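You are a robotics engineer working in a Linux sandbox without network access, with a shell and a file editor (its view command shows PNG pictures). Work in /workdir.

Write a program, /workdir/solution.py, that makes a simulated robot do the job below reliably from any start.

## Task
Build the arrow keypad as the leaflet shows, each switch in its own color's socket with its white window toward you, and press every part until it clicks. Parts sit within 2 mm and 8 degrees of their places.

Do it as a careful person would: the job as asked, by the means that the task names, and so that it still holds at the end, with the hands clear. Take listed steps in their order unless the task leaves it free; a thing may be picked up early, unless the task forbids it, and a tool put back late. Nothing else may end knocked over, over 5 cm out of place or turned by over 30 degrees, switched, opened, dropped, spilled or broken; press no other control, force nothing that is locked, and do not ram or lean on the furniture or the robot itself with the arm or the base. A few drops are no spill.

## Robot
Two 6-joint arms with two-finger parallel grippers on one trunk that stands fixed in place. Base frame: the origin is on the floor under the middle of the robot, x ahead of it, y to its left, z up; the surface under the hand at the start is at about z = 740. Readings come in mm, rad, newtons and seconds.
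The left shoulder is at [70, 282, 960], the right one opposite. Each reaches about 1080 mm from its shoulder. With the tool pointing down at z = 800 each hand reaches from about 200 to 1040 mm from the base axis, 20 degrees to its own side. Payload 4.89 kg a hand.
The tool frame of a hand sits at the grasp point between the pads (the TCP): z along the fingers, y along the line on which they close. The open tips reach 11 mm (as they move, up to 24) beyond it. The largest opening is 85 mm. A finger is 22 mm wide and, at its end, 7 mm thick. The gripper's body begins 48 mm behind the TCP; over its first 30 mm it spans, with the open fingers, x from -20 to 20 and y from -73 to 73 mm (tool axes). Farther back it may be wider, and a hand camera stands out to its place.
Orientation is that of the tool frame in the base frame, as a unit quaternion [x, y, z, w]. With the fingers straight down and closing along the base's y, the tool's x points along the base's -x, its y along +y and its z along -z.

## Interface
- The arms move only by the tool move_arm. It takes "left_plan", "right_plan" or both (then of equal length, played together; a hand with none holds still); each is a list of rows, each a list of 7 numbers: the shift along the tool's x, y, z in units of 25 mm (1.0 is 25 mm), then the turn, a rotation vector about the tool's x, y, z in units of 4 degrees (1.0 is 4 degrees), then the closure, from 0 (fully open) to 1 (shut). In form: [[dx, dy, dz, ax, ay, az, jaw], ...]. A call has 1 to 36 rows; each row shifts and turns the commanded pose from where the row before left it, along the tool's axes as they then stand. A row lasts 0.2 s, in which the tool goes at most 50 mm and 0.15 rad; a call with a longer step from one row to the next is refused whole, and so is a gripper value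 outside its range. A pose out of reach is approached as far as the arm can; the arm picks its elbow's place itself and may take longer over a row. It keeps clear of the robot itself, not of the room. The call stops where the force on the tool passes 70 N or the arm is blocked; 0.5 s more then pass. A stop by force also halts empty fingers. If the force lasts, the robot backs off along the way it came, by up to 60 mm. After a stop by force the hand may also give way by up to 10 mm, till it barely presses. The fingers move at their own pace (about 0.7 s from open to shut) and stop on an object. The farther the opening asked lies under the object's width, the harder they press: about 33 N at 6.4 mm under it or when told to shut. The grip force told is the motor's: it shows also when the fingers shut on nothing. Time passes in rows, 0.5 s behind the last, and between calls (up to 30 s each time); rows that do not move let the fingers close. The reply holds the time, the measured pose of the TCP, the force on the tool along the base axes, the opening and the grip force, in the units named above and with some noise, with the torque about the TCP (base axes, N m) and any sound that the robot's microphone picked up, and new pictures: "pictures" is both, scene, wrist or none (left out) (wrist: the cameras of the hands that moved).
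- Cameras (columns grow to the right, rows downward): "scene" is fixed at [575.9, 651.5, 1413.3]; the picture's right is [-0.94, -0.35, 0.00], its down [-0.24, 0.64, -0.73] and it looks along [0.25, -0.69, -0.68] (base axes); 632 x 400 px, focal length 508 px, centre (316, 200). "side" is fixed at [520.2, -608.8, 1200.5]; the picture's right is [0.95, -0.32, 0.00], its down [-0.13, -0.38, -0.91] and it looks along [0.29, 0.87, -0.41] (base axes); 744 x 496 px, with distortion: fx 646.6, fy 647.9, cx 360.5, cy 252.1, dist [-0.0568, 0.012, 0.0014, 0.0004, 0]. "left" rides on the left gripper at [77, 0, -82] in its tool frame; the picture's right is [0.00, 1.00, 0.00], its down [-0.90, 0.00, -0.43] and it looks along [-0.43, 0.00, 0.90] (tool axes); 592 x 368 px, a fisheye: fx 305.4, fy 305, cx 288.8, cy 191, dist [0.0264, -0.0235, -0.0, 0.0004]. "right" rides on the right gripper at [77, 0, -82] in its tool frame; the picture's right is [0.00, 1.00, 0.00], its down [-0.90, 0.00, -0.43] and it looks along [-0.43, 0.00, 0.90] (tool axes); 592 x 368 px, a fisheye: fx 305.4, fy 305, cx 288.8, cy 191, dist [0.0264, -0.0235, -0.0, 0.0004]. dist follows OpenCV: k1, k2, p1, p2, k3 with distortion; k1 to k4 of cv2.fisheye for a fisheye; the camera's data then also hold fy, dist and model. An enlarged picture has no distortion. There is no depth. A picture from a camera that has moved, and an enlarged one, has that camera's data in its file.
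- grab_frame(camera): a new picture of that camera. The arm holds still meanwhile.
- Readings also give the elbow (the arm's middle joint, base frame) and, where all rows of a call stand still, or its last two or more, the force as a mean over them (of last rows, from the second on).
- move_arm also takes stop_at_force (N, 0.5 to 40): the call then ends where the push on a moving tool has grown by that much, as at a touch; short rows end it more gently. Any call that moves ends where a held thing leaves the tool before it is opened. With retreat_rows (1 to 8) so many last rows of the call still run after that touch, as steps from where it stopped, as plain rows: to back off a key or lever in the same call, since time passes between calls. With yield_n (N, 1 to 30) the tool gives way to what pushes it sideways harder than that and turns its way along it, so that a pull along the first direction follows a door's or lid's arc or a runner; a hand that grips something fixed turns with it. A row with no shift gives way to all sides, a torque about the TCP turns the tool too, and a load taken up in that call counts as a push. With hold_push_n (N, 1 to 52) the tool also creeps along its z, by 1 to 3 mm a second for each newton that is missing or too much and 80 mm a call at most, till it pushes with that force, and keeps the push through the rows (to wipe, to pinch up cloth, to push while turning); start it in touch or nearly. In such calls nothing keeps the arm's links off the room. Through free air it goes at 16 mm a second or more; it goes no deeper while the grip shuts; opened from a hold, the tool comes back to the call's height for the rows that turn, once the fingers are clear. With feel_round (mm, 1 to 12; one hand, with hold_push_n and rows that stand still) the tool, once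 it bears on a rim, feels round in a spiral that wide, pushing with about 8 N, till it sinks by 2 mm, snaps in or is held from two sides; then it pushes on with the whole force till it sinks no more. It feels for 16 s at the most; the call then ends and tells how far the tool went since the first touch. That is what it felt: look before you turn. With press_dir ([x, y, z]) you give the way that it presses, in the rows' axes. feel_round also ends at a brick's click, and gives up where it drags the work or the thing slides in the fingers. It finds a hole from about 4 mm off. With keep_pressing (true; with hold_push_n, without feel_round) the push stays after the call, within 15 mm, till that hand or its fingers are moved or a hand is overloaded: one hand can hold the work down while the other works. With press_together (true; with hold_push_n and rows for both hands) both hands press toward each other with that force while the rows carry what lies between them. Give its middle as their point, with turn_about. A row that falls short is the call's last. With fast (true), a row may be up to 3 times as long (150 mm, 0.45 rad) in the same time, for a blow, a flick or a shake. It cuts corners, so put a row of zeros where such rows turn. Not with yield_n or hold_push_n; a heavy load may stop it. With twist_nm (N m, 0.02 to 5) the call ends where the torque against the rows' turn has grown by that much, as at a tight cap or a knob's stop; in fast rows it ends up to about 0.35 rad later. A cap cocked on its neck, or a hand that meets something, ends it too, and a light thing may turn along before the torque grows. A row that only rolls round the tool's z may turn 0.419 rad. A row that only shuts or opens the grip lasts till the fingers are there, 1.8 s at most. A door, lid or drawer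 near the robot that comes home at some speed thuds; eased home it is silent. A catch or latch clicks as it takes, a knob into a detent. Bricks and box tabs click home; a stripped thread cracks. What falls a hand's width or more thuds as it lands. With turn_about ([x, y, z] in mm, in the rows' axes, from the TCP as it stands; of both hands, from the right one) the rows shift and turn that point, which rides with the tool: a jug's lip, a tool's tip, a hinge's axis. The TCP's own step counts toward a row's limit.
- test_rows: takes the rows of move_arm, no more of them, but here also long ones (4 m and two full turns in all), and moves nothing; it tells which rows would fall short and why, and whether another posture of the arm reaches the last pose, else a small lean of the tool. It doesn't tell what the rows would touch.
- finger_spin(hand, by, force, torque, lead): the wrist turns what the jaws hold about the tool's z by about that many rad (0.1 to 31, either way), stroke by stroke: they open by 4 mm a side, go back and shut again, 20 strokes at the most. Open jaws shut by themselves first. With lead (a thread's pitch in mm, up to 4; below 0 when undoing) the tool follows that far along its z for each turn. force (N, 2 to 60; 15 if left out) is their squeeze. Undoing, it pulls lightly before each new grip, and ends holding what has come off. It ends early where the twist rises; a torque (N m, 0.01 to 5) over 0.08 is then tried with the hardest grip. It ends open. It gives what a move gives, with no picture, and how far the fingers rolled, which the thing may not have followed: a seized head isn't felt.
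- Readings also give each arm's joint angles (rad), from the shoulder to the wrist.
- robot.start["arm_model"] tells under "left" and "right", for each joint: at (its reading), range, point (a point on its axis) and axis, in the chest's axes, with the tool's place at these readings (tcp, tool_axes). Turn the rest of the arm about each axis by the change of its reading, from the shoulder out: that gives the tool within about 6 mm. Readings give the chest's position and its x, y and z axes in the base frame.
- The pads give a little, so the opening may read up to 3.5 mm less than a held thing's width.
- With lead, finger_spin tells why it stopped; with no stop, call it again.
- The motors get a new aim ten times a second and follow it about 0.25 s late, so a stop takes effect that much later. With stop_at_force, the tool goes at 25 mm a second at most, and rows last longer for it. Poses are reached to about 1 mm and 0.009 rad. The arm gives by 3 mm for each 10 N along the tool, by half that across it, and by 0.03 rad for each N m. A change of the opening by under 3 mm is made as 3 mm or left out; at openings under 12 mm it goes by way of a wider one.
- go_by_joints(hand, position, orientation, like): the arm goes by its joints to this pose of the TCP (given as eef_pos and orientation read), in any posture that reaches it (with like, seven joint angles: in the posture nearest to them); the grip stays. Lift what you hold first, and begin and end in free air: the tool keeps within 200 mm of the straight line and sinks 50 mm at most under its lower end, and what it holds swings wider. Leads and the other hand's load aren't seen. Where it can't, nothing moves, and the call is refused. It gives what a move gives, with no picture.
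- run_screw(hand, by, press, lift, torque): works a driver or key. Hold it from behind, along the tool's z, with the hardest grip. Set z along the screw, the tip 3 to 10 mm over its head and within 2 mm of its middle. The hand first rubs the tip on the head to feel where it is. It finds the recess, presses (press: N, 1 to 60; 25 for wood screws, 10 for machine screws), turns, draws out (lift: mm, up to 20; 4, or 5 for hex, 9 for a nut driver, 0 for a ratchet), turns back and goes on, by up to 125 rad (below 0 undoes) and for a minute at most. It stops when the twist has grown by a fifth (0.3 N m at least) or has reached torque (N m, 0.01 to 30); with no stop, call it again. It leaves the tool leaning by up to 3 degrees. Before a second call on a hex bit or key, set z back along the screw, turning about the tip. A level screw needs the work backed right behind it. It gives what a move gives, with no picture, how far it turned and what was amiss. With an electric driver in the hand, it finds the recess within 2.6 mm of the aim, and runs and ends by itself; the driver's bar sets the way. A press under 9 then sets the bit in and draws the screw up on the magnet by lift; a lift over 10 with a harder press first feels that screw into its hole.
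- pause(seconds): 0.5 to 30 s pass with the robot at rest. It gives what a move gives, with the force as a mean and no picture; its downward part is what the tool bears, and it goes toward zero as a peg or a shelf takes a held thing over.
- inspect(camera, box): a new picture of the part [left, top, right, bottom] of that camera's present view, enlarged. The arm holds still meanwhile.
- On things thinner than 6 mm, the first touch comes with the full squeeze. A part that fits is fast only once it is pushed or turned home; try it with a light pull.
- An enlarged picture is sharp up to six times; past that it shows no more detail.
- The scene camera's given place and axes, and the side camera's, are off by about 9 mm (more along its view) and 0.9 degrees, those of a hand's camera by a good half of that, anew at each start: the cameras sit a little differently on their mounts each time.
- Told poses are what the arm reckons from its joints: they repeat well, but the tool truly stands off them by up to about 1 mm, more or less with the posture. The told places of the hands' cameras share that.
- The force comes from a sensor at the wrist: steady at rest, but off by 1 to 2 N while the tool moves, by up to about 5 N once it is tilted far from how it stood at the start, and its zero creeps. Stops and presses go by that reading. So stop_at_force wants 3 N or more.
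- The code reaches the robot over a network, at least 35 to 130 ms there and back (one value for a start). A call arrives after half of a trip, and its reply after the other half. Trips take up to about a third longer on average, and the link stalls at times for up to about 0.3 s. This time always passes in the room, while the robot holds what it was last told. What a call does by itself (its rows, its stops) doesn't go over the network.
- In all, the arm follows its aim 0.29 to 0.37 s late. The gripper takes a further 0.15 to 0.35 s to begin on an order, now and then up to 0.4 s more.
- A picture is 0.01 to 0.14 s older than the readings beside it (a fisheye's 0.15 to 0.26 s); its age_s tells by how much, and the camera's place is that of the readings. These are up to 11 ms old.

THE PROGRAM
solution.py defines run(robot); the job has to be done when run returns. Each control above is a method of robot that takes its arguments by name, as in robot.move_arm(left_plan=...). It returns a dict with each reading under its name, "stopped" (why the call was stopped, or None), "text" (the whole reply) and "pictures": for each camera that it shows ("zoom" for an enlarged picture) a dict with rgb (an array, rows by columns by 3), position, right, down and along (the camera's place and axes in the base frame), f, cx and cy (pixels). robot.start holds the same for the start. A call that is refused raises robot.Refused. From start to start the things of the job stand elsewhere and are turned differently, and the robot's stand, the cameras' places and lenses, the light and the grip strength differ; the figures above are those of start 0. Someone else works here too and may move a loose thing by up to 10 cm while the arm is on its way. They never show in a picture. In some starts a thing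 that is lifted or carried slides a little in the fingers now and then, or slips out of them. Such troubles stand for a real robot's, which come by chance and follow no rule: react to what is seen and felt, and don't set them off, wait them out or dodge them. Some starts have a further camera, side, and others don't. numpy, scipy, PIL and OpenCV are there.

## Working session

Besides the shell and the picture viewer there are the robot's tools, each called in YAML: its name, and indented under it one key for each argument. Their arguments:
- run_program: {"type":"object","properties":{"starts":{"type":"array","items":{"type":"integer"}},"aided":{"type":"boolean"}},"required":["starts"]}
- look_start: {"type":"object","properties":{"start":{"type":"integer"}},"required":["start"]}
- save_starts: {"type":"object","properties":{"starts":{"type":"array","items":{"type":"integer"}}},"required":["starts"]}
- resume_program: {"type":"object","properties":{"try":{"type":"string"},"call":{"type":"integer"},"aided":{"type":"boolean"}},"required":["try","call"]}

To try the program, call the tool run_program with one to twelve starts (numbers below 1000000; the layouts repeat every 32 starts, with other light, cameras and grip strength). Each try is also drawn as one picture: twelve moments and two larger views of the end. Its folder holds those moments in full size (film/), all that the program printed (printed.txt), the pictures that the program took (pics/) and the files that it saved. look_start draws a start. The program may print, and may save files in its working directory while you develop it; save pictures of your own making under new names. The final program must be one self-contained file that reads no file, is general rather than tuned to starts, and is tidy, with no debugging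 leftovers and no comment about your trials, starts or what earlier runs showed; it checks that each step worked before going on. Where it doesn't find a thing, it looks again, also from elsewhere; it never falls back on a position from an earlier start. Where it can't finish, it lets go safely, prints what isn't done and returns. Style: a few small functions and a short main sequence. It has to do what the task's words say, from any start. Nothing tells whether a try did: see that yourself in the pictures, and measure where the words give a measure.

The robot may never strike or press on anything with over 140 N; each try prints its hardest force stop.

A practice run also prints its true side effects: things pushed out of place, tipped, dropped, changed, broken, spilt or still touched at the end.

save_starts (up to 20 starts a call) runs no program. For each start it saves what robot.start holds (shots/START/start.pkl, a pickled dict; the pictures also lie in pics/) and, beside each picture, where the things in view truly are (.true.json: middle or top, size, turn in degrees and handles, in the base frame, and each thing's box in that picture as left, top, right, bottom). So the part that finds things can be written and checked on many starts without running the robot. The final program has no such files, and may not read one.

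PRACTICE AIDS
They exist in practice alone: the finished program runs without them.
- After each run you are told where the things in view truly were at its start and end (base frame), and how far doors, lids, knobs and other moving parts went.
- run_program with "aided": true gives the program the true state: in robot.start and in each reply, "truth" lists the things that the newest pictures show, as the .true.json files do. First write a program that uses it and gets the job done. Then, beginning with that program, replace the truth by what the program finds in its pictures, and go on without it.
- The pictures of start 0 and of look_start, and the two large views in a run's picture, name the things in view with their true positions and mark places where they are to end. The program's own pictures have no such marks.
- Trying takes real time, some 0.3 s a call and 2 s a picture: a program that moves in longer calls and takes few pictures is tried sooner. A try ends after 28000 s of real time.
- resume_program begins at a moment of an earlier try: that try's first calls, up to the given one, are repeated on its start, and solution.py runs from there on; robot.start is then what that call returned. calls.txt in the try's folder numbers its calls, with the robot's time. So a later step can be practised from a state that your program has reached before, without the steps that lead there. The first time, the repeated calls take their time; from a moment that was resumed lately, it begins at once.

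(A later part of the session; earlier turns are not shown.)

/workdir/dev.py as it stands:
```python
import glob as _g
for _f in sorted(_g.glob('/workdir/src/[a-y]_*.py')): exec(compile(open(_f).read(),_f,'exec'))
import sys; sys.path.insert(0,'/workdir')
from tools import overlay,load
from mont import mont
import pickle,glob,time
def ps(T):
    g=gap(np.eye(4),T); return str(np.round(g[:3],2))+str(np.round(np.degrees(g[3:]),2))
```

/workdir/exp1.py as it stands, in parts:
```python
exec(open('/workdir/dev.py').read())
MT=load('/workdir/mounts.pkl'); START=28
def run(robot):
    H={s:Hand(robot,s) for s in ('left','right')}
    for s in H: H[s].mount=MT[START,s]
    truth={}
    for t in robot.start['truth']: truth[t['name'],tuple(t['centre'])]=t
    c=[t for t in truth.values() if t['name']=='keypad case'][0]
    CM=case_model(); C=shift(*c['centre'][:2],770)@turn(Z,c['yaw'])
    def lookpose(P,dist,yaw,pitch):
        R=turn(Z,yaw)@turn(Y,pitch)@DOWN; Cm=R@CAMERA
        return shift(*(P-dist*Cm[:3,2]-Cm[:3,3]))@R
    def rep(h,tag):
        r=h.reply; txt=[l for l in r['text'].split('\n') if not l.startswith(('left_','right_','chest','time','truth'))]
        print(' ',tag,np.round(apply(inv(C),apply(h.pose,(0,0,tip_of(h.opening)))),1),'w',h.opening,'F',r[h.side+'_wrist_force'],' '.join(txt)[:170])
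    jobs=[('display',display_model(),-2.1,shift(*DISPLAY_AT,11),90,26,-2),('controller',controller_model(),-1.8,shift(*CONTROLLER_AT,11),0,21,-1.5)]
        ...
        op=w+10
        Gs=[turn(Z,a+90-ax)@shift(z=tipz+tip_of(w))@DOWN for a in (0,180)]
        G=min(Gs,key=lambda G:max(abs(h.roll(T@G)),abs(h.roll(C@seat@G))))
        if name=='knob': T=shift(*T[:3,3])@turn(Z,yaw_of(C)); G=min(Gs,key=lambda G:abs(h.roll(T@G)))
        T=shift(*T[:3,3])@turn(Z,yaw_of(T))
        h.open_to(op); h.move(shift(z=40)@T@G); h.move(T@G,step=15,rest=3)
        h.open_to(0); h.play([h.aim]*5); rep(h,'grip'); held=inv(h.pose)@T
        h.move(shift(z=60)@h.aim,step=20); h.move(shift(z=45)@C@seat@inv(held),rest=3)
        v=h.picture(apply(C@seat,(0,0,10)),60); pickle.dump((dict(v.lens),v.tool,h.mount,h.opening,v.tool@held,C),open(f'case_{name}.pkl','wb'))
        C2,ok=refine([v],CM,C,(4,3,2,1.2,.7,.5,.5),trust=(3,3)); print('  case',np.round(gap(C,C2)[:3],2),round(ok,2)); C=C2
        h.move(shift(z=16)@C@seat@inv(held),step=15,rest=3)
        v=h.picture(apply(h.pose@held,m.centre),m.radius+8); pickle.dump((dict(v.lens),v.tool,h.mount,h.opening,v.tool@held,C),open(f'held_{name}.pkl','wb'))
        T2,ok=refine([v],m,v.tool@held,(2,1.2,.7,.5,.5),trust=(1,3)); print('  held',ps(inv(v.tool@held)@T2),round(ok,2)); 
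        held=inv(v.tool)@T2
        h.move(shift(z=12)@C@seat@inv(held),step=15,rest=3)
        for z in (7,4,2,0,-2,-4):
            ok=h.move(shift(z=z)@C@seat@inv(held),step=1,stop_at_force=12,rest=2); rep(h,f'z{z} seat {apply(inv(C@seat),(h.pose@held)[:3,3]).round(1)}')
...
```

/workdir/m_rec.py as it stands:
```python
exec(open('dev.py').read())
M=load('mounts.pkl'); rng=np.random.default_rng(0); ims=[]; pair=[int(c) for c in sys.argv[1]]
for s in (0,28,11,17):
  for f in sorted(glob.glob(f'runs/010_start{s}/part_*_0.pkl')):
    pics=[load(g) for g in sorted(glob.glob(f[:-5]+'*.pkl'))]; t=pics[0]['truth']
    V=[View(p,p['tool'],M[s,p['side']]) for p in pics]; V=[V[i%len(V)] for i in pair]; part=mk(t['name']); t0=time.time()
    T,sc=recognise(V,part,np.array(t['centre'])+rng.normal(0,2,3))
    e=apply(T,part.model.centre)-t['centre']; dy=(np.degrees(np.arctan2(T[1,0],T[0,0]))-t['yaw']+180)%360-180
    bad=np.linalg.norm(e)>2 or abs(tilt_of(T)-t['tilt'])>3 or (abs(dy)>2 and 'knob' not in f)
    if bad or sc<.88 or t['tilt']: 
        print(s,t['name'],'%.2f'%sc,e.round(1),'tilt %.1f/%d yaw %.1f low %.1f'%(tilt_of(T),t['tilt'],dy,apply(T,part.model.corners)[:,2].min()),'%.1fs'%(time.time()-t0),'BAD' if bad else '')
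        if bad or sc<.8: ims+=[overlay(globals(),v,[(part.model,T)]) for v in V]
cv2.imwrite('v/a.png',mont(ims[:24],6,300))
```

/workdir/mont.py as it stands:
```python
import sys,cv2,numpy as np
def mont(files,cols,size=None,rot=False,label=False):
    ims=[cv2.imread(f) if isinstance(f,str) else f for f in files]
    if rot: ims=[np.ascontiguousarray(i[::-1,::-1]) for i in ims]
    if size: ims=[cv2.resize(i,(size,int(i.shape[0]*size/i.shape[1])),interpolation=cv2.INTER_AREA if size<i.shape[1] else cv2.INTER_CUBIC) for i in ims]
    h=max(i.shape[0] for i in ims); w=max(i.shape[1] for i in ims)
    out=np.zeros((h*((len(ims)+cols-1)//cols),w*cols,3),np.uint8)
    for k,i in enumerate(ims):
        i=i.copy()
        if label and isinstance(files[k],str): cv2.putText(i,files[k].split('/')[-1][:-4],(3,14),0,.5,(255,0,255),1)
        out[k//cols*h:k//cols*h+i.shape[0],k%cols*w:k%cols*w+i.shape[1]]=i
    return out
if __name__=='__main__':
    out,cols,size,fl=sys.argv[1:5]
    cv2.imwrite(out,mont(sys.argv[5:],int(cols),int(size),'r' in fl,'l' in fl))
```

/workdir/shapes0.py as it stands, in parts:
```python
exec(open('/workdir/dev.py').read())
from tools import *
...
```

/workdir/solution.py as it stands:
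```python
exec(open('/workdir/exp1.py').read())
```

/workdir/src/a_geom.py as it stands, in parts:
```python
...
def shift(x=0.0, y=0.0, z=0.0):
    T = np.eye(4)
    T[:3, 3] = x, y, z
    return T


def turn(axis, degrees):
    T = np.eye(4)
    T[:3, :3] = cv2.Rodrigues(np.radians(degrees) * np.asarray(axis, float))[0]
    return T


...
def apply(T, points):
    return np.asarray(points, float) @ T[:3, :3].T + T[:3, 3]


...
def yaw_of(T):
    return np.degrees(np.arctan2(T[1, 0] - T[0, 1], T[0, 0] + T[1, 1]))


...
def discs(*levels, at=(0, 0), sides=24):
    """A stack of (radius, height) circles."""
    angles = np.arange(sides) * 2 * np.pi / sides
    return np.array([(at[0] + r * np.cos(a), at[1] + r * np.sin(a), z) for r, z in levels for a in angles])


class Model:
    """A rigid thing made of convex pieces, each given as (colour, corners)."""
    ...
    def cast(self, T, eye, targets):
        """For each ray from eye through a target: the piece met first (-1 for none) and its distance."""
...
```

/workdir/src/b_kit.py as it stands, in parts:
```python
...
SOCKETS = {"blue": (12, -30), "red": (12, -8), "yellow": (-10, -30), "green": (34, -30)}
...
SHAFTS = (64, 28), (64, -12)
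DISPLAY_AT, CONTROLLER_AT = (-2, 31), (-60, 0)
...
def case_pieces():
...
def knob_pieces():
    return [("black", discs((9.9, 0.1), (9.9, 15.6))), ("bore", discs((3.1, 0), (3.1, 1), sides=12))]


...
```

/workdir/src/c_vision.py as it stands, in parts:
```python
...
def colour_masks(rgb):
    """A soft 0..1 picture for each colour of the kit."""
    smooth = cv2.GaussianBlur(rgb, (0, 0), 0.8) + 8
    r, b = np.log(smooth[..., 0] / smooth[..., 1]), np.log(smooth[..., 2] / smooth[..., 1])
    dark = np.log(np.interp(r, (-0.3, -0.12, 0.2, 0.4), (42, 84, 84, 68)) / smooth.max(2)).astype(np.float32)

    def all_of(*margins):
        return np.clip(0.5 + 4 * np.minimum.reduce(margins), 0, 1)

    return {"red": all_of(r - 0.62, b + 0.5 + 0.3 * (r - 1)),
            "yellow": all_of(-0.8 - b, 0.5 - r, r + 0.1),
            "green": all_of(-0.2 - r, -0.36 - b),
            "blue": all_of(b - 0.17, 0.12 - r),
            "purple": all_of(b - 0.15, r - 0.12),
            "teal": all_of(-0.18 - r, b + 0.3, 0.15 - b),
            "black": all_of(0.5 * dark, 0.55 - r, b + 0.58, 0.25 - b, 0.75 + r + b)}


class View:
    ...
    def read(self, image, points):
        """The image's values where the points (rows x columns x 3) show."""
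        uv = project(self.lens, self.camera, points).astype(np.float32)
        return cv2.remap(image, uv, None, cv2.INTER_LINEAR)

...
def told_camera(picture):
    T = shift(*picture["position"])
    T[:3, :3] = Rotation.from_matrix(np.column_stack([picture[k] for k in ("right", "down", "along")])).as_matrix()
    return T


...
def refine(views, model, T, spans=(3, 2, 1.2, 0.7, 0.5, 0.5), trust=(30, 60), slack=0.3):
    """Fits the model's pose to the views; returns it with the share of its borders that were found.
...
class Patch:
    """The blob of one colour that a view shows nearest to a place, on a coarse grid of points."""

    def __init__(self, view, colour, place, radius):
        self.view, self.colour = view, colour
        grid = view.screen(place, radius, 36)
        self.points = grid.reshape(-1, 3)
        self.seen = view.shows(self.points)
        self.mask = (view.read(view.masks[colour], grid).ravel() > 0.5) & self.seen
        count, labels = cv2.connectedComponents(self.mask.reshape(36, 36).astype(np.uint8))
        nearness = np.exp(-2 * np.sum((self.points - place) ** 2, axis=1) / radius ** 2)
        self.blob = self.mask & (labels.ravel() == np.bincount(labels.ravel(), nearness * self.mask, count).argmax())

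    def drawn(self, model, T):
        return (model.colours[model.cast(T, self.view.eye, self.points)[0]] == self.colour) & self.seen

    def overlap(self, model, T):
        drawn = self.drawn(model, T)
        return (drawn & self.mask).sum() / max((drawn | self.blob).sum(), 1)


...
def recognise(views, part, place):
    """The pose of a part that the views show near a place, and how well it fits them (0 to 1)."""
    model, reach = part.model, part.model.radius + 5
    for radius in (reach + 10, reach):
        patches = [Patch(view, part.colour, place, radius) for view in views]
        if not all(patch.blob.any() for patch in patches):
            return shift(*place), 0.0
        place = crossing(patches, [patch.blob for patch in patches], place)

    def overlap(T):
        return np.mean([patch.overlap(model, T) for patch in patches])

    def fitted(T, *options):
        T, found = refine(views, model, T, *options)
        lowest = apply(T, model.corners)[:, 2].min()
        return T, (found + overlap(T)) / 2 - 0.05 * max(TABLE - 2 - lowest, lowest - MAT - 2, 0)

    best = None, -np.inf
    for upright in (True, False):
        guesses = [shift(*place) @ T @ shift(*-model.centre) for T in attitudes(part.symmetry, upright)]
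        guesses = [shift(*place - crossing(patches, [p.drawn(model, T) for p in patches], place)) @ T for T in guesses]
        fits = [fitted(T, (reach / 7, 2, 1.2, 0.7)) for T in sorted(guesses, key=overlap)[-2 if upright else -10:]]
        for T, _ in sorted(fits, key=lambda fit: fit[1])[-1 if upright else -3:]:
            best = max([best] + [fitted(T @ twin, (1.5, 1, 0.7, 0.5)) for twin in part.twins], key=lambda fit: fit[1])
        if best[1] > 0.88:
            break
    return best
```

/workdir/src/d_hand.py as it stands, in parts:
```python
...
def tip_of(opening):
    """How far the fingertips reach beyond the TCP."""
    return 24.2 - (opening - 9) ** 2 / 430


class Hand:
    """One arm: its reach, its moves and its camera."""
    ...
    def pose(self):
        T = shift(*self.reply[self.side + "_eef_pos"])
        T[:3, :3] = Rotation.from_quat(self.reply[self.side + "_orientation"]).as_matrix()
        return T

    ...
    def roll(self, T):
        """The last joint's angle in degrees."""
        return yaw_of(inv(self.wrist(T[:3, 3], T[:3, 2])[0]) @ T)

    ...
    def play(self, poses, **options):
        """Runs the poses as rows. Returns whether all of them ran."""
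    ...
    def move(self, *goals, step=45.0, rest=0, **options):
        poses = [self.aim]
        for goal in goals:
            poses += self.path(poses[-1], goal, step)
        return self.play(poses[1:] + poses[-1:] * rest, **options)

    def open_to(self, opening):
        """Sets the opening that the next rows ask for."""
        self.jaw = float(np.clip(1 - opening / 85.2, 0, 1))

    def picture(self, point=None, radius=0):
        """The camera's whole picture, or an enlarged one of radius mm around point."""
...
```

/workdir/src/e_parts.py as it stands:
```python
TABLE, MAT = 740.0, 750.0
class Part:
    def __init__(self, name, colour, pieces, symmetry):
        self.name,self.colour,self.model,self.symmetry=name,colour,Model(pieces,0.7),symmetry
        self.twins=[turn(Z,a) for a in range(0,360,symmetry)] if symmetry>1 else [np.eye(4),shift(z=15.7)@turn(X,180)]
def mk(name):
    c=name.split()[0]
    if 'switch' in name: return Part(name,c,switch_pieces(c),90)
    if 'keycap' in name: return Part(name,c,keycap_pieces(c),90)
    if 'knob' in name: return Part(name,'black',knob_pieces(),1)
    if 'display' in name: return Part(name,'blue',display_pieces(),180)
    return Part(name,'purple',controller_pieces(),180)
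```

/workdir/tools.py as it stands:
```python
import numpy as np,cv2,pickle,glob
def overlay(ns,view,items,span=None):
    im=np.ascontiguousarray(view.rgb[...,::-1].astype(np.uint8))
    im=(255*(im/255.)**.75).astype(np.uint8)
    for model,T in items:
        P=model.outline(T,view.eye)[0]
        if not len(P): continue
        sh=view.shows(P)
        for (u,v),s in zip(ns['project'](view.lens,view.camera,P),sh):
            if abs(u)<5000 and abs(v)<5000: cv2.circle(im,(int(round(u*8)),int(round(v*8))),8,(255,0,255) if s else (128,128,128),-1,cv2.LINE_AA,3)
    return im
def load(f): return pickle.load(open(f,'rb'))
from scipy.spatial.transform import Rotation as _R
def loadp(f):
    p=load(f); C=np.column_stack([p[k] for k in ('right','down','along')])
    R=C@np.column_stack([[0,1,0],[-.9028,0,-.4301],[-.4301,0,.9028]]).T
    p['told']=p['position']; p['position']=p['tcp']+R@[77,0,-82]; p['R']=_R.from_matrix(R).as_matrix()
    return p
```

View /workdir/v/a.png

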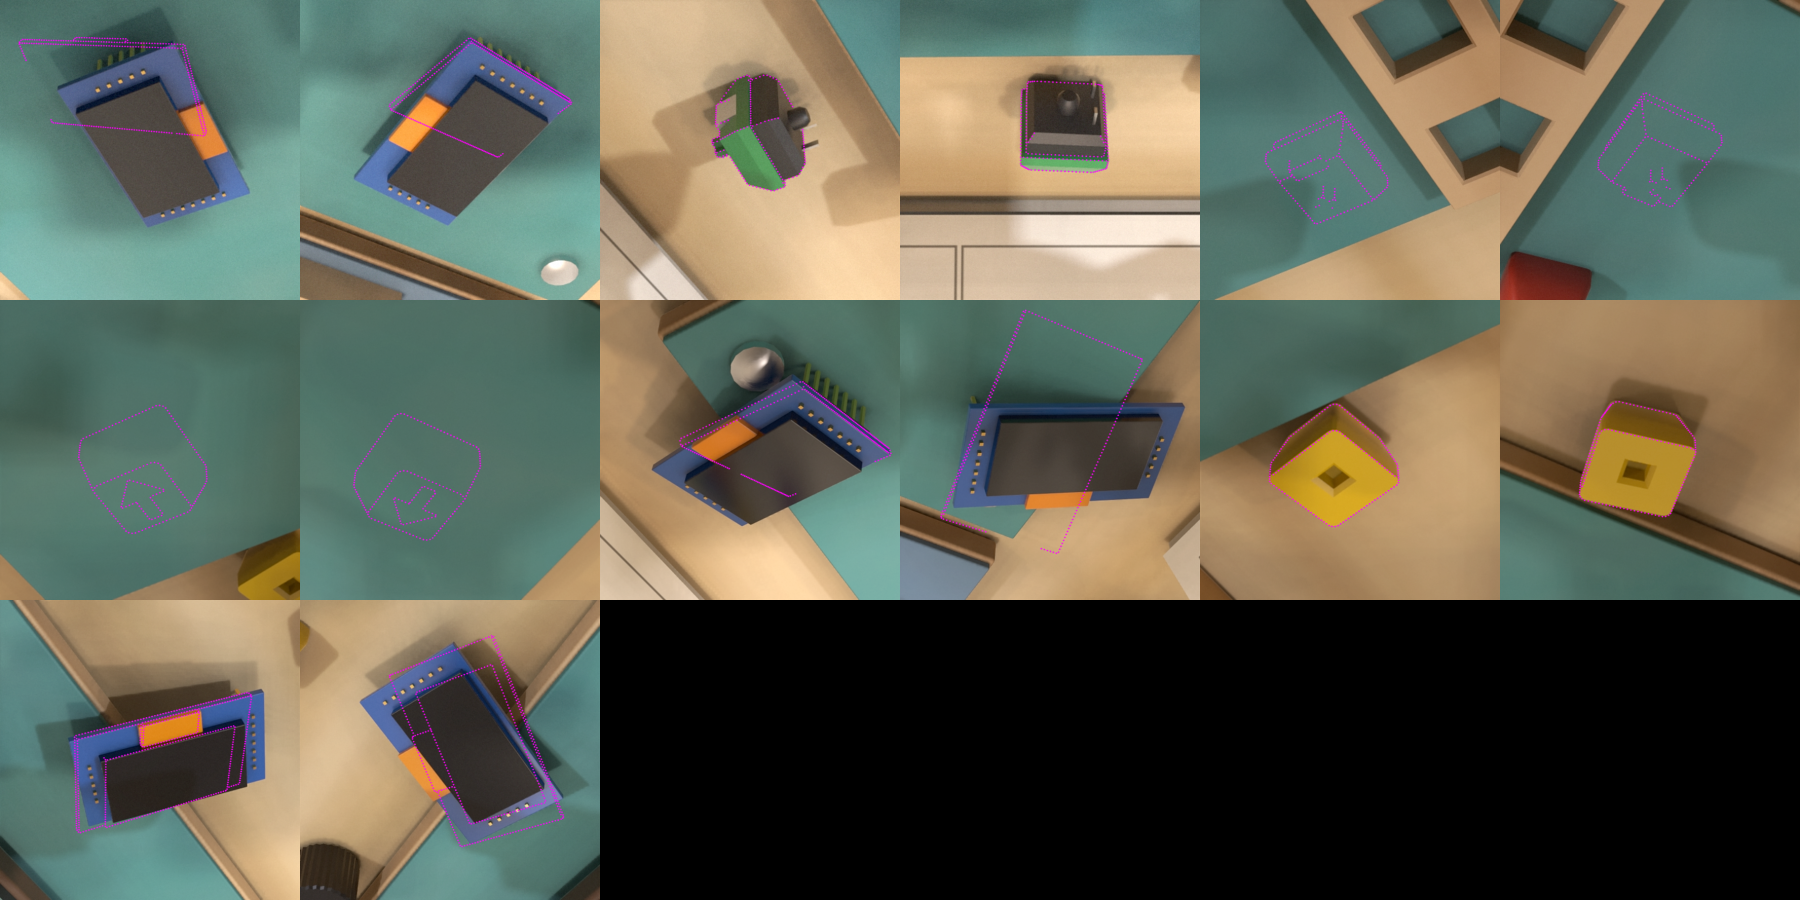

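```bash
cd /workdir && python3 - <<'EOF'
s=open('src/c_vision.py').read()
s=s.replace('''            "green": all_of''','''            "orange": all_of(r - 0.35, 0.85 - r, -0.65 - b),
            "green": all_of''')
s=s.replace('''"""The blob of one colour that a view shows nearest to a place, on a coarse grid of points."""

    def __init__(self, view, colour, place, radius):
        self.view, self.colour = view, colour''','''"""The blob of given colours that a view shows nearest to a place, on a coarse grid of points."""

    def __init__(self, view, colours, place, radius):
        self.view, self.colours = view, colours''')
s=s.replace('''(view.read(view.masks[colour], grid).ravel() > 0.5) & self.seen''','''(sum(view.read(view.masks[colour], grid) for colour in colours).ravel() > 0.5) & self.seen''')
s=s.replace('''(model.colours[model.cast(T, self.view.eye, self.points)[0]] == self.colour) & self.seen''','''np.isin(model.colours, self.colours)[model.cast(T, self.view.eye, self.points)[0]] & self.seen''')
s=s.replace("Patch(view, part.colour, place","Patch(view, part.colours, place")
open('src/c_vision.py','w').write(s)
s=open('src/e_parts.py').read()
s=s.replace("self.colour,self.model,self.symmetry=name,colour,","self.colours,self.model,self.symmetry=name,colour.split(),").replace("Part(name,'blue',","Part(name,'blue black orange',").replace("Part(name,'purple',","Part(name,'purple black',")
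open('src/e_parts.py','w').write(s)
EOF
export OMP_NUM_THREADS=1 OPENBLAS_NUM_THREADS=1; (python3 m_rec.py 01 > v/o1.txt &  python3 m_rec.py 23 > v/o2.txt; wait); cat v/o1.txt; echo; cat v/o2.txt
```

```text
0 blue keycap 0.87 [-0.5 -0.1  0. ] tilt 104.6/105 yaw 0.1 low 739.9 1.3s 
0 green key switch 0.84 [-0.5  0.9 -0.3] tilt 90.5/90 yaw -166.5 low 739.8 1.6s BAD
0 knurled knob 0.86 [-0.4  1.3  0.3] tilt 90.1/90 yaw -179.6 low 740.4 0.5s 
28 blue key switch 0.82 [-0.   0.3 -0.1] tilt 75.4/75 yaw 0.0 low 740.1 1.6s 
28 purple controller module 0.80 [ 0.3 -0.6 -0.7] tilt 0.2/0 yaw -0.0 low 749.9 2.7s 
28 yellow key switch 0.00 [3.2 2.6 2.3] tilt 0.0/0 yaw -15.0 low 752.0 0.0s BAD
11 blue key switch 0.90 [ 0.   0.8 -0.5] tilt 75.1/75 yaw 0.3 low 739.7 1.6s 
11 blue keycap 0.00 [-2.6 -1.3  7.9] tilt 0.0/0 yaw -45.0 low 757.9 0.0s BAD
11 display module 0.91 [-0.4  0.6 -0.3] tilt 15.3/15 yaw 0.3 low 739.6 0.3s 
11 green key switch 0.90 [-0.6  0.9 -0.7] tilt 26.5/26 yaw 0.2 low 749.4 0.2s 
11 yellow keycap 0.94 [ 0.   0.9 -0.3] tilt 179.6/180 yaw -179.6 low 739.6 1.1s BAD
17 display module 0.88 [-0.6  1.2 -0.8] tilt 15.1/15 yaw 0.3 low 739.2 0.3s 
17 purple controller module 0.83 [-0.3  0.   0.1] tilt 0.1/0 yaw 0.6 low 750.7 2.6s 
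17 red key switch 0.87 [-1.2  0.6 -0.7] tilt 75.2/75 yaw -0.5 low 739.5 1.5s 

0 blue keycap 0.84 [-0.7 -0.1  0. ] tilt 104.2/105 yaw -2.8 low 739.8 1.2s BAD
0 green key switch 0.88 [-1.2  1.   0.2] tilt 90.6/90 yaw 90.3 low 740.4 1.6s BAD
0 green keycap 0.87 [0.  0.5 0. ] tilt 1.1/0 yaw 0.0 low 739.7 1.1s 
0 knurled knob 0.87 [ 0.3  0.1 -0.9] tilt 4.0/0 yaw -166.2 low 748.8 0.5s BAD
0 knurled knob 0.87 [-0.7  1.1 -0.1] tilt 92.7/90 yaw 145.2 low 739.6 0.5s 
0 purple controller module 0.88 [-0.2  0.2 -0.4] tilt 0.3/0 yaw 0.9 low 750.1 2.7s 
0 red keycap 0.86 [-0.2  0.1 -0. ] tilt 0.7/0 yaw -0.3 low 749.7 1.2s 
28 blue key switch 0.74 [-0.2  0.1 -0.1] tilt 75.5/75 yaw -0.1 low 740.1 1.6s 
28 display module 0.81 [-0.  -0.3 -0. ] tilt 3.4/0 yaw 0.1 low 749.4 2.8s BAD
28 green key switch 0.86 [ 0.3 -0.6  0.4] tilt 0.3/0 yaw 0.4 low 740.1 1.6s 
28 knurled knob 0.85 [ 0.8 -0.2 -1. ] tilt 4.1/0 yaw -133.0 low 748.6 0.5s BAD
28 knurled knob 0.88 [ 1.4 -0.1 -1.7] tilt 7.2/0 yaw -15.7 low 747.5 0.1s BAD
28 purple controller module 0.85 [ 0.3 -0.3 -0.5] tilt 0.2/0 yaw -0.1 low 750.1 2.6s 
28 red keycap 0.84 [ 0.5 -0.1  0.1] tilt 0.5/0 yaw -0.3 low 749.9 1.1s 
28 yellow key switch 0.00 [3.2 2.6 2.3] tilt 0.0/0 yaw -15.0 low 752.0 0.0s BAD
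11 blue key switch 0.85 [-0.1  0.6 -0.4] tilt 75.1/75 yaw 0.4 low 739.7 1.5s 
11 blue keycap 0.00 [-2.6 -1.3  7.9] tilt 0.0/0 yaw -45.0 low 757.9 0.0s BAD
11 display module 0.53 [ 0.9  0.4 -4.7] tilt 4.4/15 yaw 1.8 low 738.6 2.9s BAD
11 green key switch 0.54 [ 2.5  1.1 -2.3] tilt 73.8/26 yaw -31.9 low 746.8 1.6s BAD
11 green keycap 0.80 [ 0.1  0.4 -0.5] tilt 0.9/0 yaw -0.3 low 739.3 1.1s 
11 knurled knob 0.89 [ 0.3  0.3 -1.2] tilt 3.1/0 yaw -176.8 low 748.6 0.5s BAD
11 knurled knob 0.90 [-0.1 -0.1 -1.7] tilt 6.8/0 yaw -63.5 low 737.5 0.1s BAD
11 purple controller module 0.87 [-1.2  0.7 -0.9] tilt 0.2/0 yaw 0.1 low 749.6 2.5s 
11 yellow keycap 0.94 [-0.3  0.9 -0.1] tilt 179.6/180 yaw -90.1 low 739.8 1.0s BAD
17 display module 0.90 [-0.6  1.3 -0.5] tilt 15.2/15 yaw 0.3 low 739.5 0.3s 
17 knurled knob 0.87 [ 0.6  0.8 -0.1] tilt 0.4/0 yaw -23.8 low 740.1 0.5s 
17 knurled knob 0.86 [-0.   0.1  0.3] tilt 0.6/0 yaw 174.3 low 750.5 0.4s 
17 red key switch 0.87 [-1.   0.6 -0.6] tilt 75.0/75 yaw -0.5 low 739.5 1.5s 
17 red keycap 0.91 [-1.1  1.5 -0.9] tilt 0.7/0 yaw -0.1 low 738.9 0.1s BAD
```

```bash
cd /workdir && python3 - <<'EOF'
s=open('src/b_kit.py').read()
s=s.replace('discs((9.9, 0.1), (9.9, 15.6))','discs((9.6, 0.05), (10, 0.6), (10, 15.2), (9.6, 15.8))')
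open('src/b_kit.py','w').write(s)
EOF
cat > exp2.py <<'EOF'
exec(open('/workdir/dev.py').read())
import re
MT=load('/workdir/mounts.pkl'); START=28
def run(robot):
    H={s:Hand(robot,s) for s in ('left','right')}
    for s in H: H[s].mount=MT[START,s]
    truth={}
    for t in robot.start['truth']: truth[t['name'],tuple(t['centre'])]=t
    c=[t for t in truth.values() if t['name']=='keypad case'][0]
    pieces=case_pieces(); CM=Model(pieces,1.5); C=shift(*c['centre'][:2],770)@turn(Z,c['yaw'])
    def lookpose(P,dist,yaw,pitch):
        R=turn(Z,yaw)@turn(Y,pitch)@DOWN; Cm=R@CAMERA
        return shift(*(P-dist*Cm[:3,2]-Cm[:3,3]))@R
    def rep(h,tag,F=None):
        r=h.reply; txt=[l for l in r['text'].split('\n') if not l.startswith(('left','right','chest','time','truth'))]
        print(' ',tag,np.round(apply(inv(C if F is None else F),apply(h.pose,(0,0,tip_of(h.opening)))),1),'w',h.opening,'F',r[h.side+'_wrist_force'],'t',r['time'],' '.join(txt)[:260].replace('the force on the tool changed by as much as was asked; the commanded pose','F'))
    jobs=[('display',shift(*DISPLAY_AT,11),90,26,-2),('controller',shift(*CONTROLLER_AT,11),0,21,-1.5)]
    jobs+=[(k+' key switch',shift(*SOCKETS[k],0),a,15.6,-1.5) for k,a in (('red',0),('green',90))]
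    jobs+=[(k+' keycap',shift(*SOCKETS[k],7),a,18,1.2) for k,a in (('red',0),('green',90))]
    jobs+=[('knob',shift(*SHAFTS[0],3),0,20,5)]
    last=None
    for n,(name,seat,ax,w,tipz) in enumerate(jobs):
        t=[t for t in truth.values() if name in t['name']][0]; P=np.array(t['centre']); part=mk(t['name']); m=part.model
        h=H['left' if P[1]>0 else 'right']; o=H['right' if P[1]>0 else 'left']
        if h is not last: o.move(shift(*o.aim[:2,3],1000)@DOWN,shift(380,560*np.sign(o.shoulder[1]),1050)@DOWN)
        last=h; V=[]
        h.open_to(60)
        for yaw in (45,-45):
            h.move(lookpose(P,165,yaw,-10),rest=3); V.append(h.picture(P,m.radius+12))
        T,ok=recognise(V,part,P); print(name,h.side,ps(T),round(ok,2))
        Gs=[turn(Z,a+90-ax)@shift(z=tipz+tip_of(w))@DOWN for a in (0,180)]
        G=min(Gs,key=lambda G:max(abs(h.roll(T@G)),abs(h.roll(C@seat@G))))
        if name=='knob': T=shift(*T[:3,3])@turn(Z,yaw_of(C)); G=min(Gs,key=lambda G:abs(h.roll(T@G)))
        T=shift(*T[:3,3])@turn(Z,yaw_of(T))
        h.open_to(w+10); h.move(shift(z=35)@T@G,rest=3)
        v=h.picture(apply(T,m.centre),m.radius+12); T2,ok=refine([v],m,T,(2,1.2,.7,.5),trust=(.5,.5),slack=.01); print('  hover',gap(T,T2)[:3].round(2),round(ok,2)); T=T2
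        h.move(T@G,step=15,rest=3); rep(h,'down',T)
        h.open_to(w+2); h.play([h.aim]*3); rep(h,'near',T)
        h.open_to(0); h.play([h.aim]*5); rep(h,'grip',T); held=inv(h.pose)@T
        h.move(shift(z=60)@h.aim,step=20); h.move(shift(z=20)@C@seat@inv(held),rest=3)
        v=h.picture(apply(C@seat,(0,0,10)),55); pickle.dump((dict(v.lens),v.tool,h.mount,h.opening,v.tool@held,C),open(f'case_{name}.pkl','wb'))
        T2,ok=refine([v],m,v.tool@held,(2,1.2,.7,.5,.5),trust=(1,3),slack=.01); print('  held',ps(inv(v.tool@held)@T2),round(ok,2)); 
        v.blockers=[(m,T2),(Model([('x',box(-12,12,s*w/2,s*(w/2+15),-60,25)) for s in (-1,1)]),v.tool)]
        C2,ok=refine([v],CM,C,(3,2,1.2,.7,.5,.5),trust=(1,1),slack=.01); print('  case',np.round(gap(C,C2)[:3],2),round(ok,2)); C=C2
        off=shift(*[(1.2,0),(0,1.2),(-.85,.85),(.85,-.85)][n%4])
        h.move(shift(z=9.5)@C@seat@off@inv(held),step=10,rest=2); rep(h,'start',C@seat@shift(z=tipz))
        h.play([h.aim]*2,hold_push_n=20,feel_round=3); h.aim=h.pose; rep(h,'feel',C@seat@shift(z=tipz))
        h.open_to(w+6); h.play([h.aim]*4); h.move(shift(z=30)@h.aim,step=15)
        h.open_to(0); top=m.corners[:,2].max() if name!='controller' else 2.6
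        Pp=C@seat@G; Pp[:3,3]=apply(C@seat,(0,0,top+tip_of(0)))
        h.move(shift(z=8)@Pp,step=10,rest=2)
        if n%2: h.move(shift(z=-14)@Pp,step=2,stop_at_force=26); rep(h,f'press',C@seat@shift(z=top))
        else: h.play([h.aim]*8,hold_push_n=32); h.aim=h.pose; rep(h,f'hold',C@seat@shift(z=top))
        h.move(shift(z=40)@Pp,step=15); h.open_to(60)
        h.move(lookpose(apply(C@seat,(0,0,0)),170,0,-20),rest=3); v=h.picture(apply(C@seat,m.centre),55)
        v.blockers=[(m,C@seat)]; C,_=refine([v],CM,C,trust=(1,1),slack=.01); v.blockers=[]
        T,ok=refine([v],m,C@seat,(4,3,2,1.2,.7,.5),trust=((.1,.1,5),2),slack=.01); print('  end',ps(inv(C@seat)@T),round(ok,2))
        pieces+=[(c,apply(inv(C)@T,q)) for c,q in m.pieces]; CM=Model(pieces,1.5)
EOF
echo "exec(open('/workdir/exp2.py').read())" > solution.py
```

```text
(no output)
```

run_program:
  starts: [28]
  aided: true

```text
start 28: the program ran to its end; ended at 351 s after 150 calls; force stops 0; side effects: none; picture: runs/012_start28/film.png
truly, at the start (base frame, mm): keypad case middle [605.0, -20.0, 766.0], turned -90.0 degrees; purple controller module middle [628.0, -197.0, 757.0], turned -111.0 degrees; display module middle [505.0, -70.0, 756.0], turned 82.0 degrees; blue key switch middle [736.0, -151.0, 748.0], turned -40.0 degrees; red key switch middle [565.0, 282.0, 749.0], turned 114.0 degrees; yellow key switch middle [577.0, 167.0, 759.0], turned 15.0 degrees; green key switch middle [393.0, 166.0, 749.0], turned -129.0 degrees; blue keycap middle [691.0, 58.0, 756.0], turned -127.0 degrees; red keycap middle [582.0, 115.0, 756.0], turned 100.0 degrees; yellow keycap middle [717.0, 189.0, 756.0], turned -89.0 degrees; green keycap middle [576.0, -148.0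, 756.0], turned -148.0 degrees; knurled knob middle [699.0, -155.0, 758.0], turned -84.0 degrees; knurled knob middle [533.0, -155.0, 758.0], turned 18.0 degrees; blue serial card middle [533.0, -292.0, 781.0], turned 180.0 degrees; red processor card middle [565.0, -292.0, 781.0], turned 180.0 degrees; blue usb plug middle [642.0, 372.0, 745.0], turned -90.0 degrees
truly, at the end (base frame, mm): keypad case middle [606.0, -3.0, 766.0], turned -90.0 degrees; purple controller module middle [606.0, 57.0, 779.0], turned -90.0 degrees; display module middle [637.0, 0.0, 779.0], turned -90.0 degrees; blue key switch middle [736.0, -151.0, 748.0], turned -40.0 degrees; red key switch middle [598.0, -15.0, 771.0], turned -90.0 degrees; yellow key switch middle [577.0, 167.0, 759.0], turned 15.0 degrees; green key switch middle [504.0, -54.0, 758.0], turned -92.0 degrees; blue keycap middle [691.0, 58.0, 756.0], turned -127.0 degrees; red keycap middle [602.0, -35.0, 776.0], turned -90.0 degrees; yellow keycap middle [717.0, 189.0, 756.0], turned -89.0 degrees; green keycap middle [574.0, -45.0, 776.0], turned -89.0 degrees; knurled knob middle [634.0, -97.0, 760.0], turned 0.0 degrees; knurled knob middle [533.0, -155.0, 758.0], turned 18.0 degrees; teal kit board middle [605.0, -20.0, 748.0], turned -90.0 degrees; white video card middle [597.0, -292.0, 781.0], turned 180.0 degrees; yellow clock card middle [629.0, -292.0, 781.0], turned 180.0 degrees
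0.5]
  press [ 1.5 -1.   7.7] w 0.0 F [0.3, -0.3, 2.9] t 194.9 stopped in row 8 (left hand): F now lies on the row's line, as far along as the tool got
  end [ 0.01 -0.   -2.58][0.87 0.22 0.33] 0.25
red keycap left [582.47 114.71 750.27][ 0.36  0.24 99.43] 0.93
  hover [-0.28  0.24 -0.15] 0.91
  down [0.1 0.2 2. ] w 27.9 F [0.0, 0.0, 0.2] t 213.9 
  near [0.1 0.2 1.5] w 20.0 F [0.5, 0.1, 0.3] t 215.6 
  grip [0.1 0.2 1.6] w 17.9 F [0.0, -0.1, 0.7] t 217.6 
  held [ 0.1  -0.07 -0.09][ 0.33  0.97 -0.5 ] 0.61
  case [-0.21  0.75 -1.27] 0.38
  start [ 1.1 -0.3  9.3] w 17.9 F [0.4, -0.1, 0.7] t 227.4 
  feel [ 8.1  0.4 -1. ] w 17.9 F [0.2, 0.2, 3.4] t 241.0 the left tool went since the first touch: [0.3, -7.5, -5.7] stopped in row 2 (left hand): it sank and bears again, or is held from two sides; the commanded pose is now the measured one
  hold [ 0.4  0.3 -7.5] w 0.0 F [-8.4, 5.5, 33.1] t 247.7 
  end [ 0.01 -0.03 -1.02][ 0.24  0.59 -0.07] 0.07
green keycap right [ 575.94 -148.26  750.06][  -0.18   -0.71 -147.67] 0.95
  hover [-0.06 -0.09  0.22] 0.95
  down [ 0.1 -1.3  2.5] w 27.6 F [-0.4, -0.1, 0.6] t 275.7 
  near [ 0.2 -1.4  2.1] w 19.6 F [-0.2, 0.0, 0.3] t 277.8 
  grip [ 0.  -1.3  2.9] w 17.2 F [-0.3, 0.6, 2.9] t 279.8 
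  held [ 0.36 -1.16 -0.17][ 0.07 -1.12 -0.05] 0.61
  case [ 2.55 -0.47  0.06] 0.19
  start [-0.2  0.1 11.3] w 17.2 F [-0.4, 0.0, 0.1] t 285.8 
  feel [-2.8 -1.7 -2.7] w 17.2 F [0.0, 0.4, 2.1] t 292.6 the right tool went since the first touch: [-2.2, 2.5, -5.9] stopped in row 2 (right hand): it sank and bears again, or is held from two sides; the commanded pose is now the measured one
  press [-0.2  0.4 -8. ] w 0.0 F [-4.1, -2.8, 16.1] t 299.9 
  end [-0.01  0.01 -1.44][-0.15 -0.41 -0.02] 0.03
knob right [ 699.02 -155.21  749.52][ 0.23 -0.47 -1.28] 0.92
  hover [0.13 0.08 0.02] 0.93
  down [0.1 0.3 5.4] w 30.4 F [-0.3, -0.3, 0.4] t 319.5 
  near [0.1 0.3 4.9] w 22.4 F [-0.2, 0.2, 0.4] t 321.2 
  grip [0.1 0.2 4.6] w 19.6 F [-0.3, -0.4, 0.7] t 323.3 
  held [ 0.17  0.51 -0.75][ 0.01  0.18 -0.8 ] 0.9
  case [0.19 0.42 0.1 ] 0.17
  start [-0.8  1.1  9.2] w 19.6 F [-0.1, -0.4, 0.2] t 328.5 
  feel [ 5.2  3.8 -1.8] w 19.6 F [-0.6, -1.0, 2.4] t 340.2 the right tool went since the first touch: [2.8, -6.8, -10.3] stopped in row 2 (right hand): it sank and bears again, or is held from two sides; the commanded pose is now the measured one
  hold [ -0.5   0.5 -19.8] w 0.0 F [-8.3, -3.4, 30.1] t 347.1 
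  end [-0.05 -0.02 -2.81][ 0.07  0.01 -0.01] 0.03
```

```bash
cd /workdir && cat runs/012_start28/printed.txt | cut -c1-330
```

```text
display right [504.98 -70.14 758.37][-0.42 -0.3  82.08] 0.94
  hover [-0.03 -0.13  0.1 ] 0.94
  down [ 0.3  0.3 -1.2] w 36.4 F [0.1, 0.0, 0.6] t 17.9 
  near [ 0.4  0.3 -2. ] w 28.3 F [0.0, -0.1, 0.5] t 19.9 
  grip [ 0.3  0.2 -2.1] w 26.0 F [0.0, -0.2, 0.8] t 22.0 
  held [ 0.44  0.1  -0.25][-0.33  0.08 -0.02] 0.68
  case [-0.14  0.08  0.06] 0.82
  start [2.3 0.5 9.3] w 26.0 F [-0.7, 0.2, 0.5] t 31.4 
  feel [ 0.5  0.1 -0.8] w 26.0 F [-0.7, -0.5, 2.1] t 36.1 the right tool went since the first touch: [-0.6, 1.8, -6.5] heard: snap stopped in row 2 (right hand): it sank and bears again, or is held from two sides; the commanded pose is now the measured one
  hold [-0.2  1.  -1.3] w 0.0 F [-7.1, -3.7, 33.3] t 43.0 
  end [ 0.01  0.05 -0.34][ 0.38 -0.02 -0.12] 0.87
controller right [ 628.04 -197.39  758.08][   0.3     0.28 -111.06] 0.83
  hover [-0.06  0.05  0.17] 0.97
  down [-0.2  0.3 -0.7] w 30.8 F [-0.2, 0.0, 0.4] t 64.0 
  near [-0.2  0.3 -1.4] w 22.8 F [0.2, 0.3, 0.5] t 65.5 
  grip [-0.2  0.3 -1.5] w 20.8 F [0.1, -0.1, 0.7] t 67.6 
  held [-0.13 -0.06  0.13][0.29 0.44 0.48] 0.68
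  case [ 0.53 -0.12  0.29] 0.66
  start [-0.3  1.5 10. ] w 20.8 F [-0.3, 0.7, 0.4] t 73.2 
  feel [-0.3  0.9 -0.7] w 20.8 F [-0.5, 0.4, 1.3] t 79.4 the right tool went since the first touch: [-0.6, -0.1, -6.0] heard: snap stopped in row 2 (right hand): it sank and bears again, or is held from two sides; the commanded pose is now the measured one
  press [ 0.3  0.6 -1.7] w 0.0 F [-0.6, -0.1, 2.8] t 86.9 stopped in row 11 (right hand): F now lies on the row's line, as far along as the tool got
  end [ 0.06 -0.01 -0.22][-0.12 -0.04  0.09] 0.63
red key switch left [565.05 281.72 748.09][-1.5000e-01 -7.0000e-02  1.1419e+02] 0.94
  hover [-0.2   0.07  0.14] 0.99
  down [ 0.1  0.4 -1.2] w 25.2 F [-0.4, -0.2, 0.6] t 109.9 
  near [ 0.1  0.4 -1.7] w 17.2 F [-0.3, -0.4, 0.8] t 111.5 
  grip [ 0.1  0.4 -1.7] w 15.6 F [-0.2, -0.4, 0.8] t 113.6 
  held [0.11 0.2  0.04][ 0.35 -0.28  0.01] 0.48
  case [ 0.31  0.03 -0.31] 0.78
  start [-0.5  0.6  9.6] w 15.6 F [0.5, -0.1, 0.7] t 123.3 
  feel [-6.9 -3.1  1.4] w 15.6 F [-0.2, -0.7, 1.2] t 130.5 the left tool went since the first touch: [-3.7, 6.5, 0.1] stopped in row 2 (left hand): it sank and bears again, or is held from two sides; the commanded pose is now the measured one
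  hold [ 1.7  0.2 -5.3] w 0.0 F [-7.4, 1.4, 33.1] t 137.6 heard: snap
  end [ 0.02 -0.   -0.9 ][0.61 0.66 0.59] 0.22
green key switch left [393.13 165.43 748.31][   0.29   -0.21 -128.52] 0.89
  hover [ 0.07 -0.04  0.06] 0.92
  down [ 0.  -0.3 -7.1] w 26.0 F [0.1, -0.4, 0.5] t 160.5 
  near [-0.1 -0.3 -7.6] w 17.9 F [0.3, -0.5, 0.6] t 162.1 
  grip [-0.1 -0.3 -7.7] w 15.6 F [0.3, -0.6, 0.7] t 164.2 
  held [-0.54 -0.2   0.22][0.11 2.   0.17] 0.57
  case [-0.5  -0.06  0.56] 0.41
  start [ 0.7 -1.5  2.1] w 15.6 F [-0.1, 0.8, 4.0] t 170.1 
  feel [3.  2.  1.3] w 15.2 F [2.3, 3.8, 9.4] t 187.4 the left tool went since the first touch: [3.1, -2.3, -0.5]
  press [ 1.5 -1.   7.7] w 0.0 F [0.3, -0.3, 2.9] t 194.9 stopped in row 8 (left hand): F now lies on the row's line, as far along as the tool got
  end [ 0.01 -0.   -2.58][0.87 0.22 0.33] 0.25
red keycap left [582.47 114.71 750.27][ 0.36  0.24 99.43] 0.93
  hover [-0.28  0.24 -0.15] 0.91
  down [0.1 0.2 2. ] w 27.9 F [0.0, 0.0, 0.2] t 213.9 
  near [0.1 0.2 1.5] w 20.0 F [0.5, 0.1, 0.3] t 215.6 
  grip [0.1 0.2 1.6] w 17.9 F [0.0, -0.1, 0.7] t 217.6 
  held [ 0.1  -0.07 -0.09][ 0.33  0.97 -0.5 ] 0.61
  case [-0.21  0.75 -1.27] 0.38
  start [ 1.1 -0.3  9.3] w 17.9 F [0.4, -0.1, 0.7] t 227.4 
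  feel [ 8.1  0.4 -1. ] w 17.9 F [0.2, 0.2, 3.4] t 241.0 the left tool went since the first touch: [0.3, -7.5, -5.7] stopped in row 2 (left hand): it sank and bears again, or is held from two sides; the commanded pose is now the measured one
  hold [ 0.4  0.3 -7.5] w 0.0 F [-8.4, 5.5, 33.1] t 247.7 
  end [ 0.01 -0.03 -1.02][ 0.24  0.59 -0.07] 0.07
green keycap right [ 575.94 -148.26  750.06][  -0.18   -0.71 -147.67] 0.95
  hover [-0.06 -0.09  0.22] 0.95
  down [ 0.1 -1.3  2.5] w 27.6 F [-0.4, -0.1, 0.6] t 275.7 
  near [ 0.2 -1.4  2.1] w 19.6 F [-0.2, 0.0, 0.3] t 277.8 
  grip [ 0.  -1.3  2.9] w 17.2 F [-0.3, 0.6, 2.9] t 279.8 
  held [ 0.36 -1.16 -0.17][ 0.07 -1.12 -0.05] 0.61
  case [ 2.55 -0.47  0.06] 0.19
  start [-0.2  0.1 11.3] w 17.2 F [-0.4, 0.0, 0.1] t 285.8 
  feel [-2.8 -1.7 -2.7] w 17.2 F [0.0, 0.4, 2.1] t 292.6 the right tool went since the first touch: [-2.2, 2.5, -5.9] stopped in row 2 (right hand): it sank and bears again, or is held from two sides; the commanded pose is now the measured one
  press [-0.2  0.4 -8. ] w 0.0 F [-4.1, -2.8, 16.1] t 299.9 
  end [-0.01  0.01 -1.44][-0.15 -0.41 -0.02] 0.03
knob right [ 699.02 -155.21  749.52][ 0.23 -0.47 -1.28] 0.92
  hover [0.13 0.08 0.02] 0.93
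  down [0.1 0.3 5.4] w 30.4 F [-0.3, -0.3, 0.4] t 319.5 
  near [0.1 0.3 4.9] w 22.4 F [-0.2, 0.2, 0.4] t 321.2 
  grip [0.1 0.2 4.6] w 19.6 F [-0.3, -0.4, 0.7] t 323.3 
  held [ 0.17  0.51 -0.75][ 0.01  0.18 -0.8 ] 0.9
  case [0.19 0.42 0.1 ] 0.17
  start [-0.8  1.1  9.2] w 19.6 F [-0.1, -0.4, 0.2] t 328.5 
  feel [ 5.2  3.8 -1.8] w 19.6 F [-0.6, -1.0, 2.4] t 340.2 the right tool went since the first touch: [2.8, -6.8, -10.3] stopped in row 2 (right hand): it sank and bears again, or is held from two sides; the commanded pose is now the measured one
  hold [ -0.5   0.5 -19.8] w 0.0 F [-8.3, -3.4, 30.1] t 347.1 
  end [-0.05 -0.02 -2.81][ 0.07  0.01 -0.01] 0.03
```

```bash
cd /workdir && cat > exp3.py <<'EOF'
exec(open('/workdir/dev.py').read())
def run(robot):
    H={s:Hand(robot,s) for s in ('left','right')}; out=[]
    for side,other in (('left','right'),('right','left')):
        h,o=H[side],H[other]; sg=np.sign(h.shoulder[1])
        o.move(shift(380,-560*sg,1060)@DOWN)
        for x in (490,770):
            h.move(shift(x,190*sg,1040)@DOWN,rest=3); r=robot.grab_frame(camera=side); p=r['pictures'][side]
            tool=told_camera(p)@inv(CAMERA); tool[:3,3]=h.pose[:3,3]
            out.append((dict(p),tool,side,r['truth']))
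    pickle.dump(out,open('survey.pkl','wb'))
EOF
echo "exec(open('/workdir/exp3.py').read())" > solution.py
```

```text
(no output)
```

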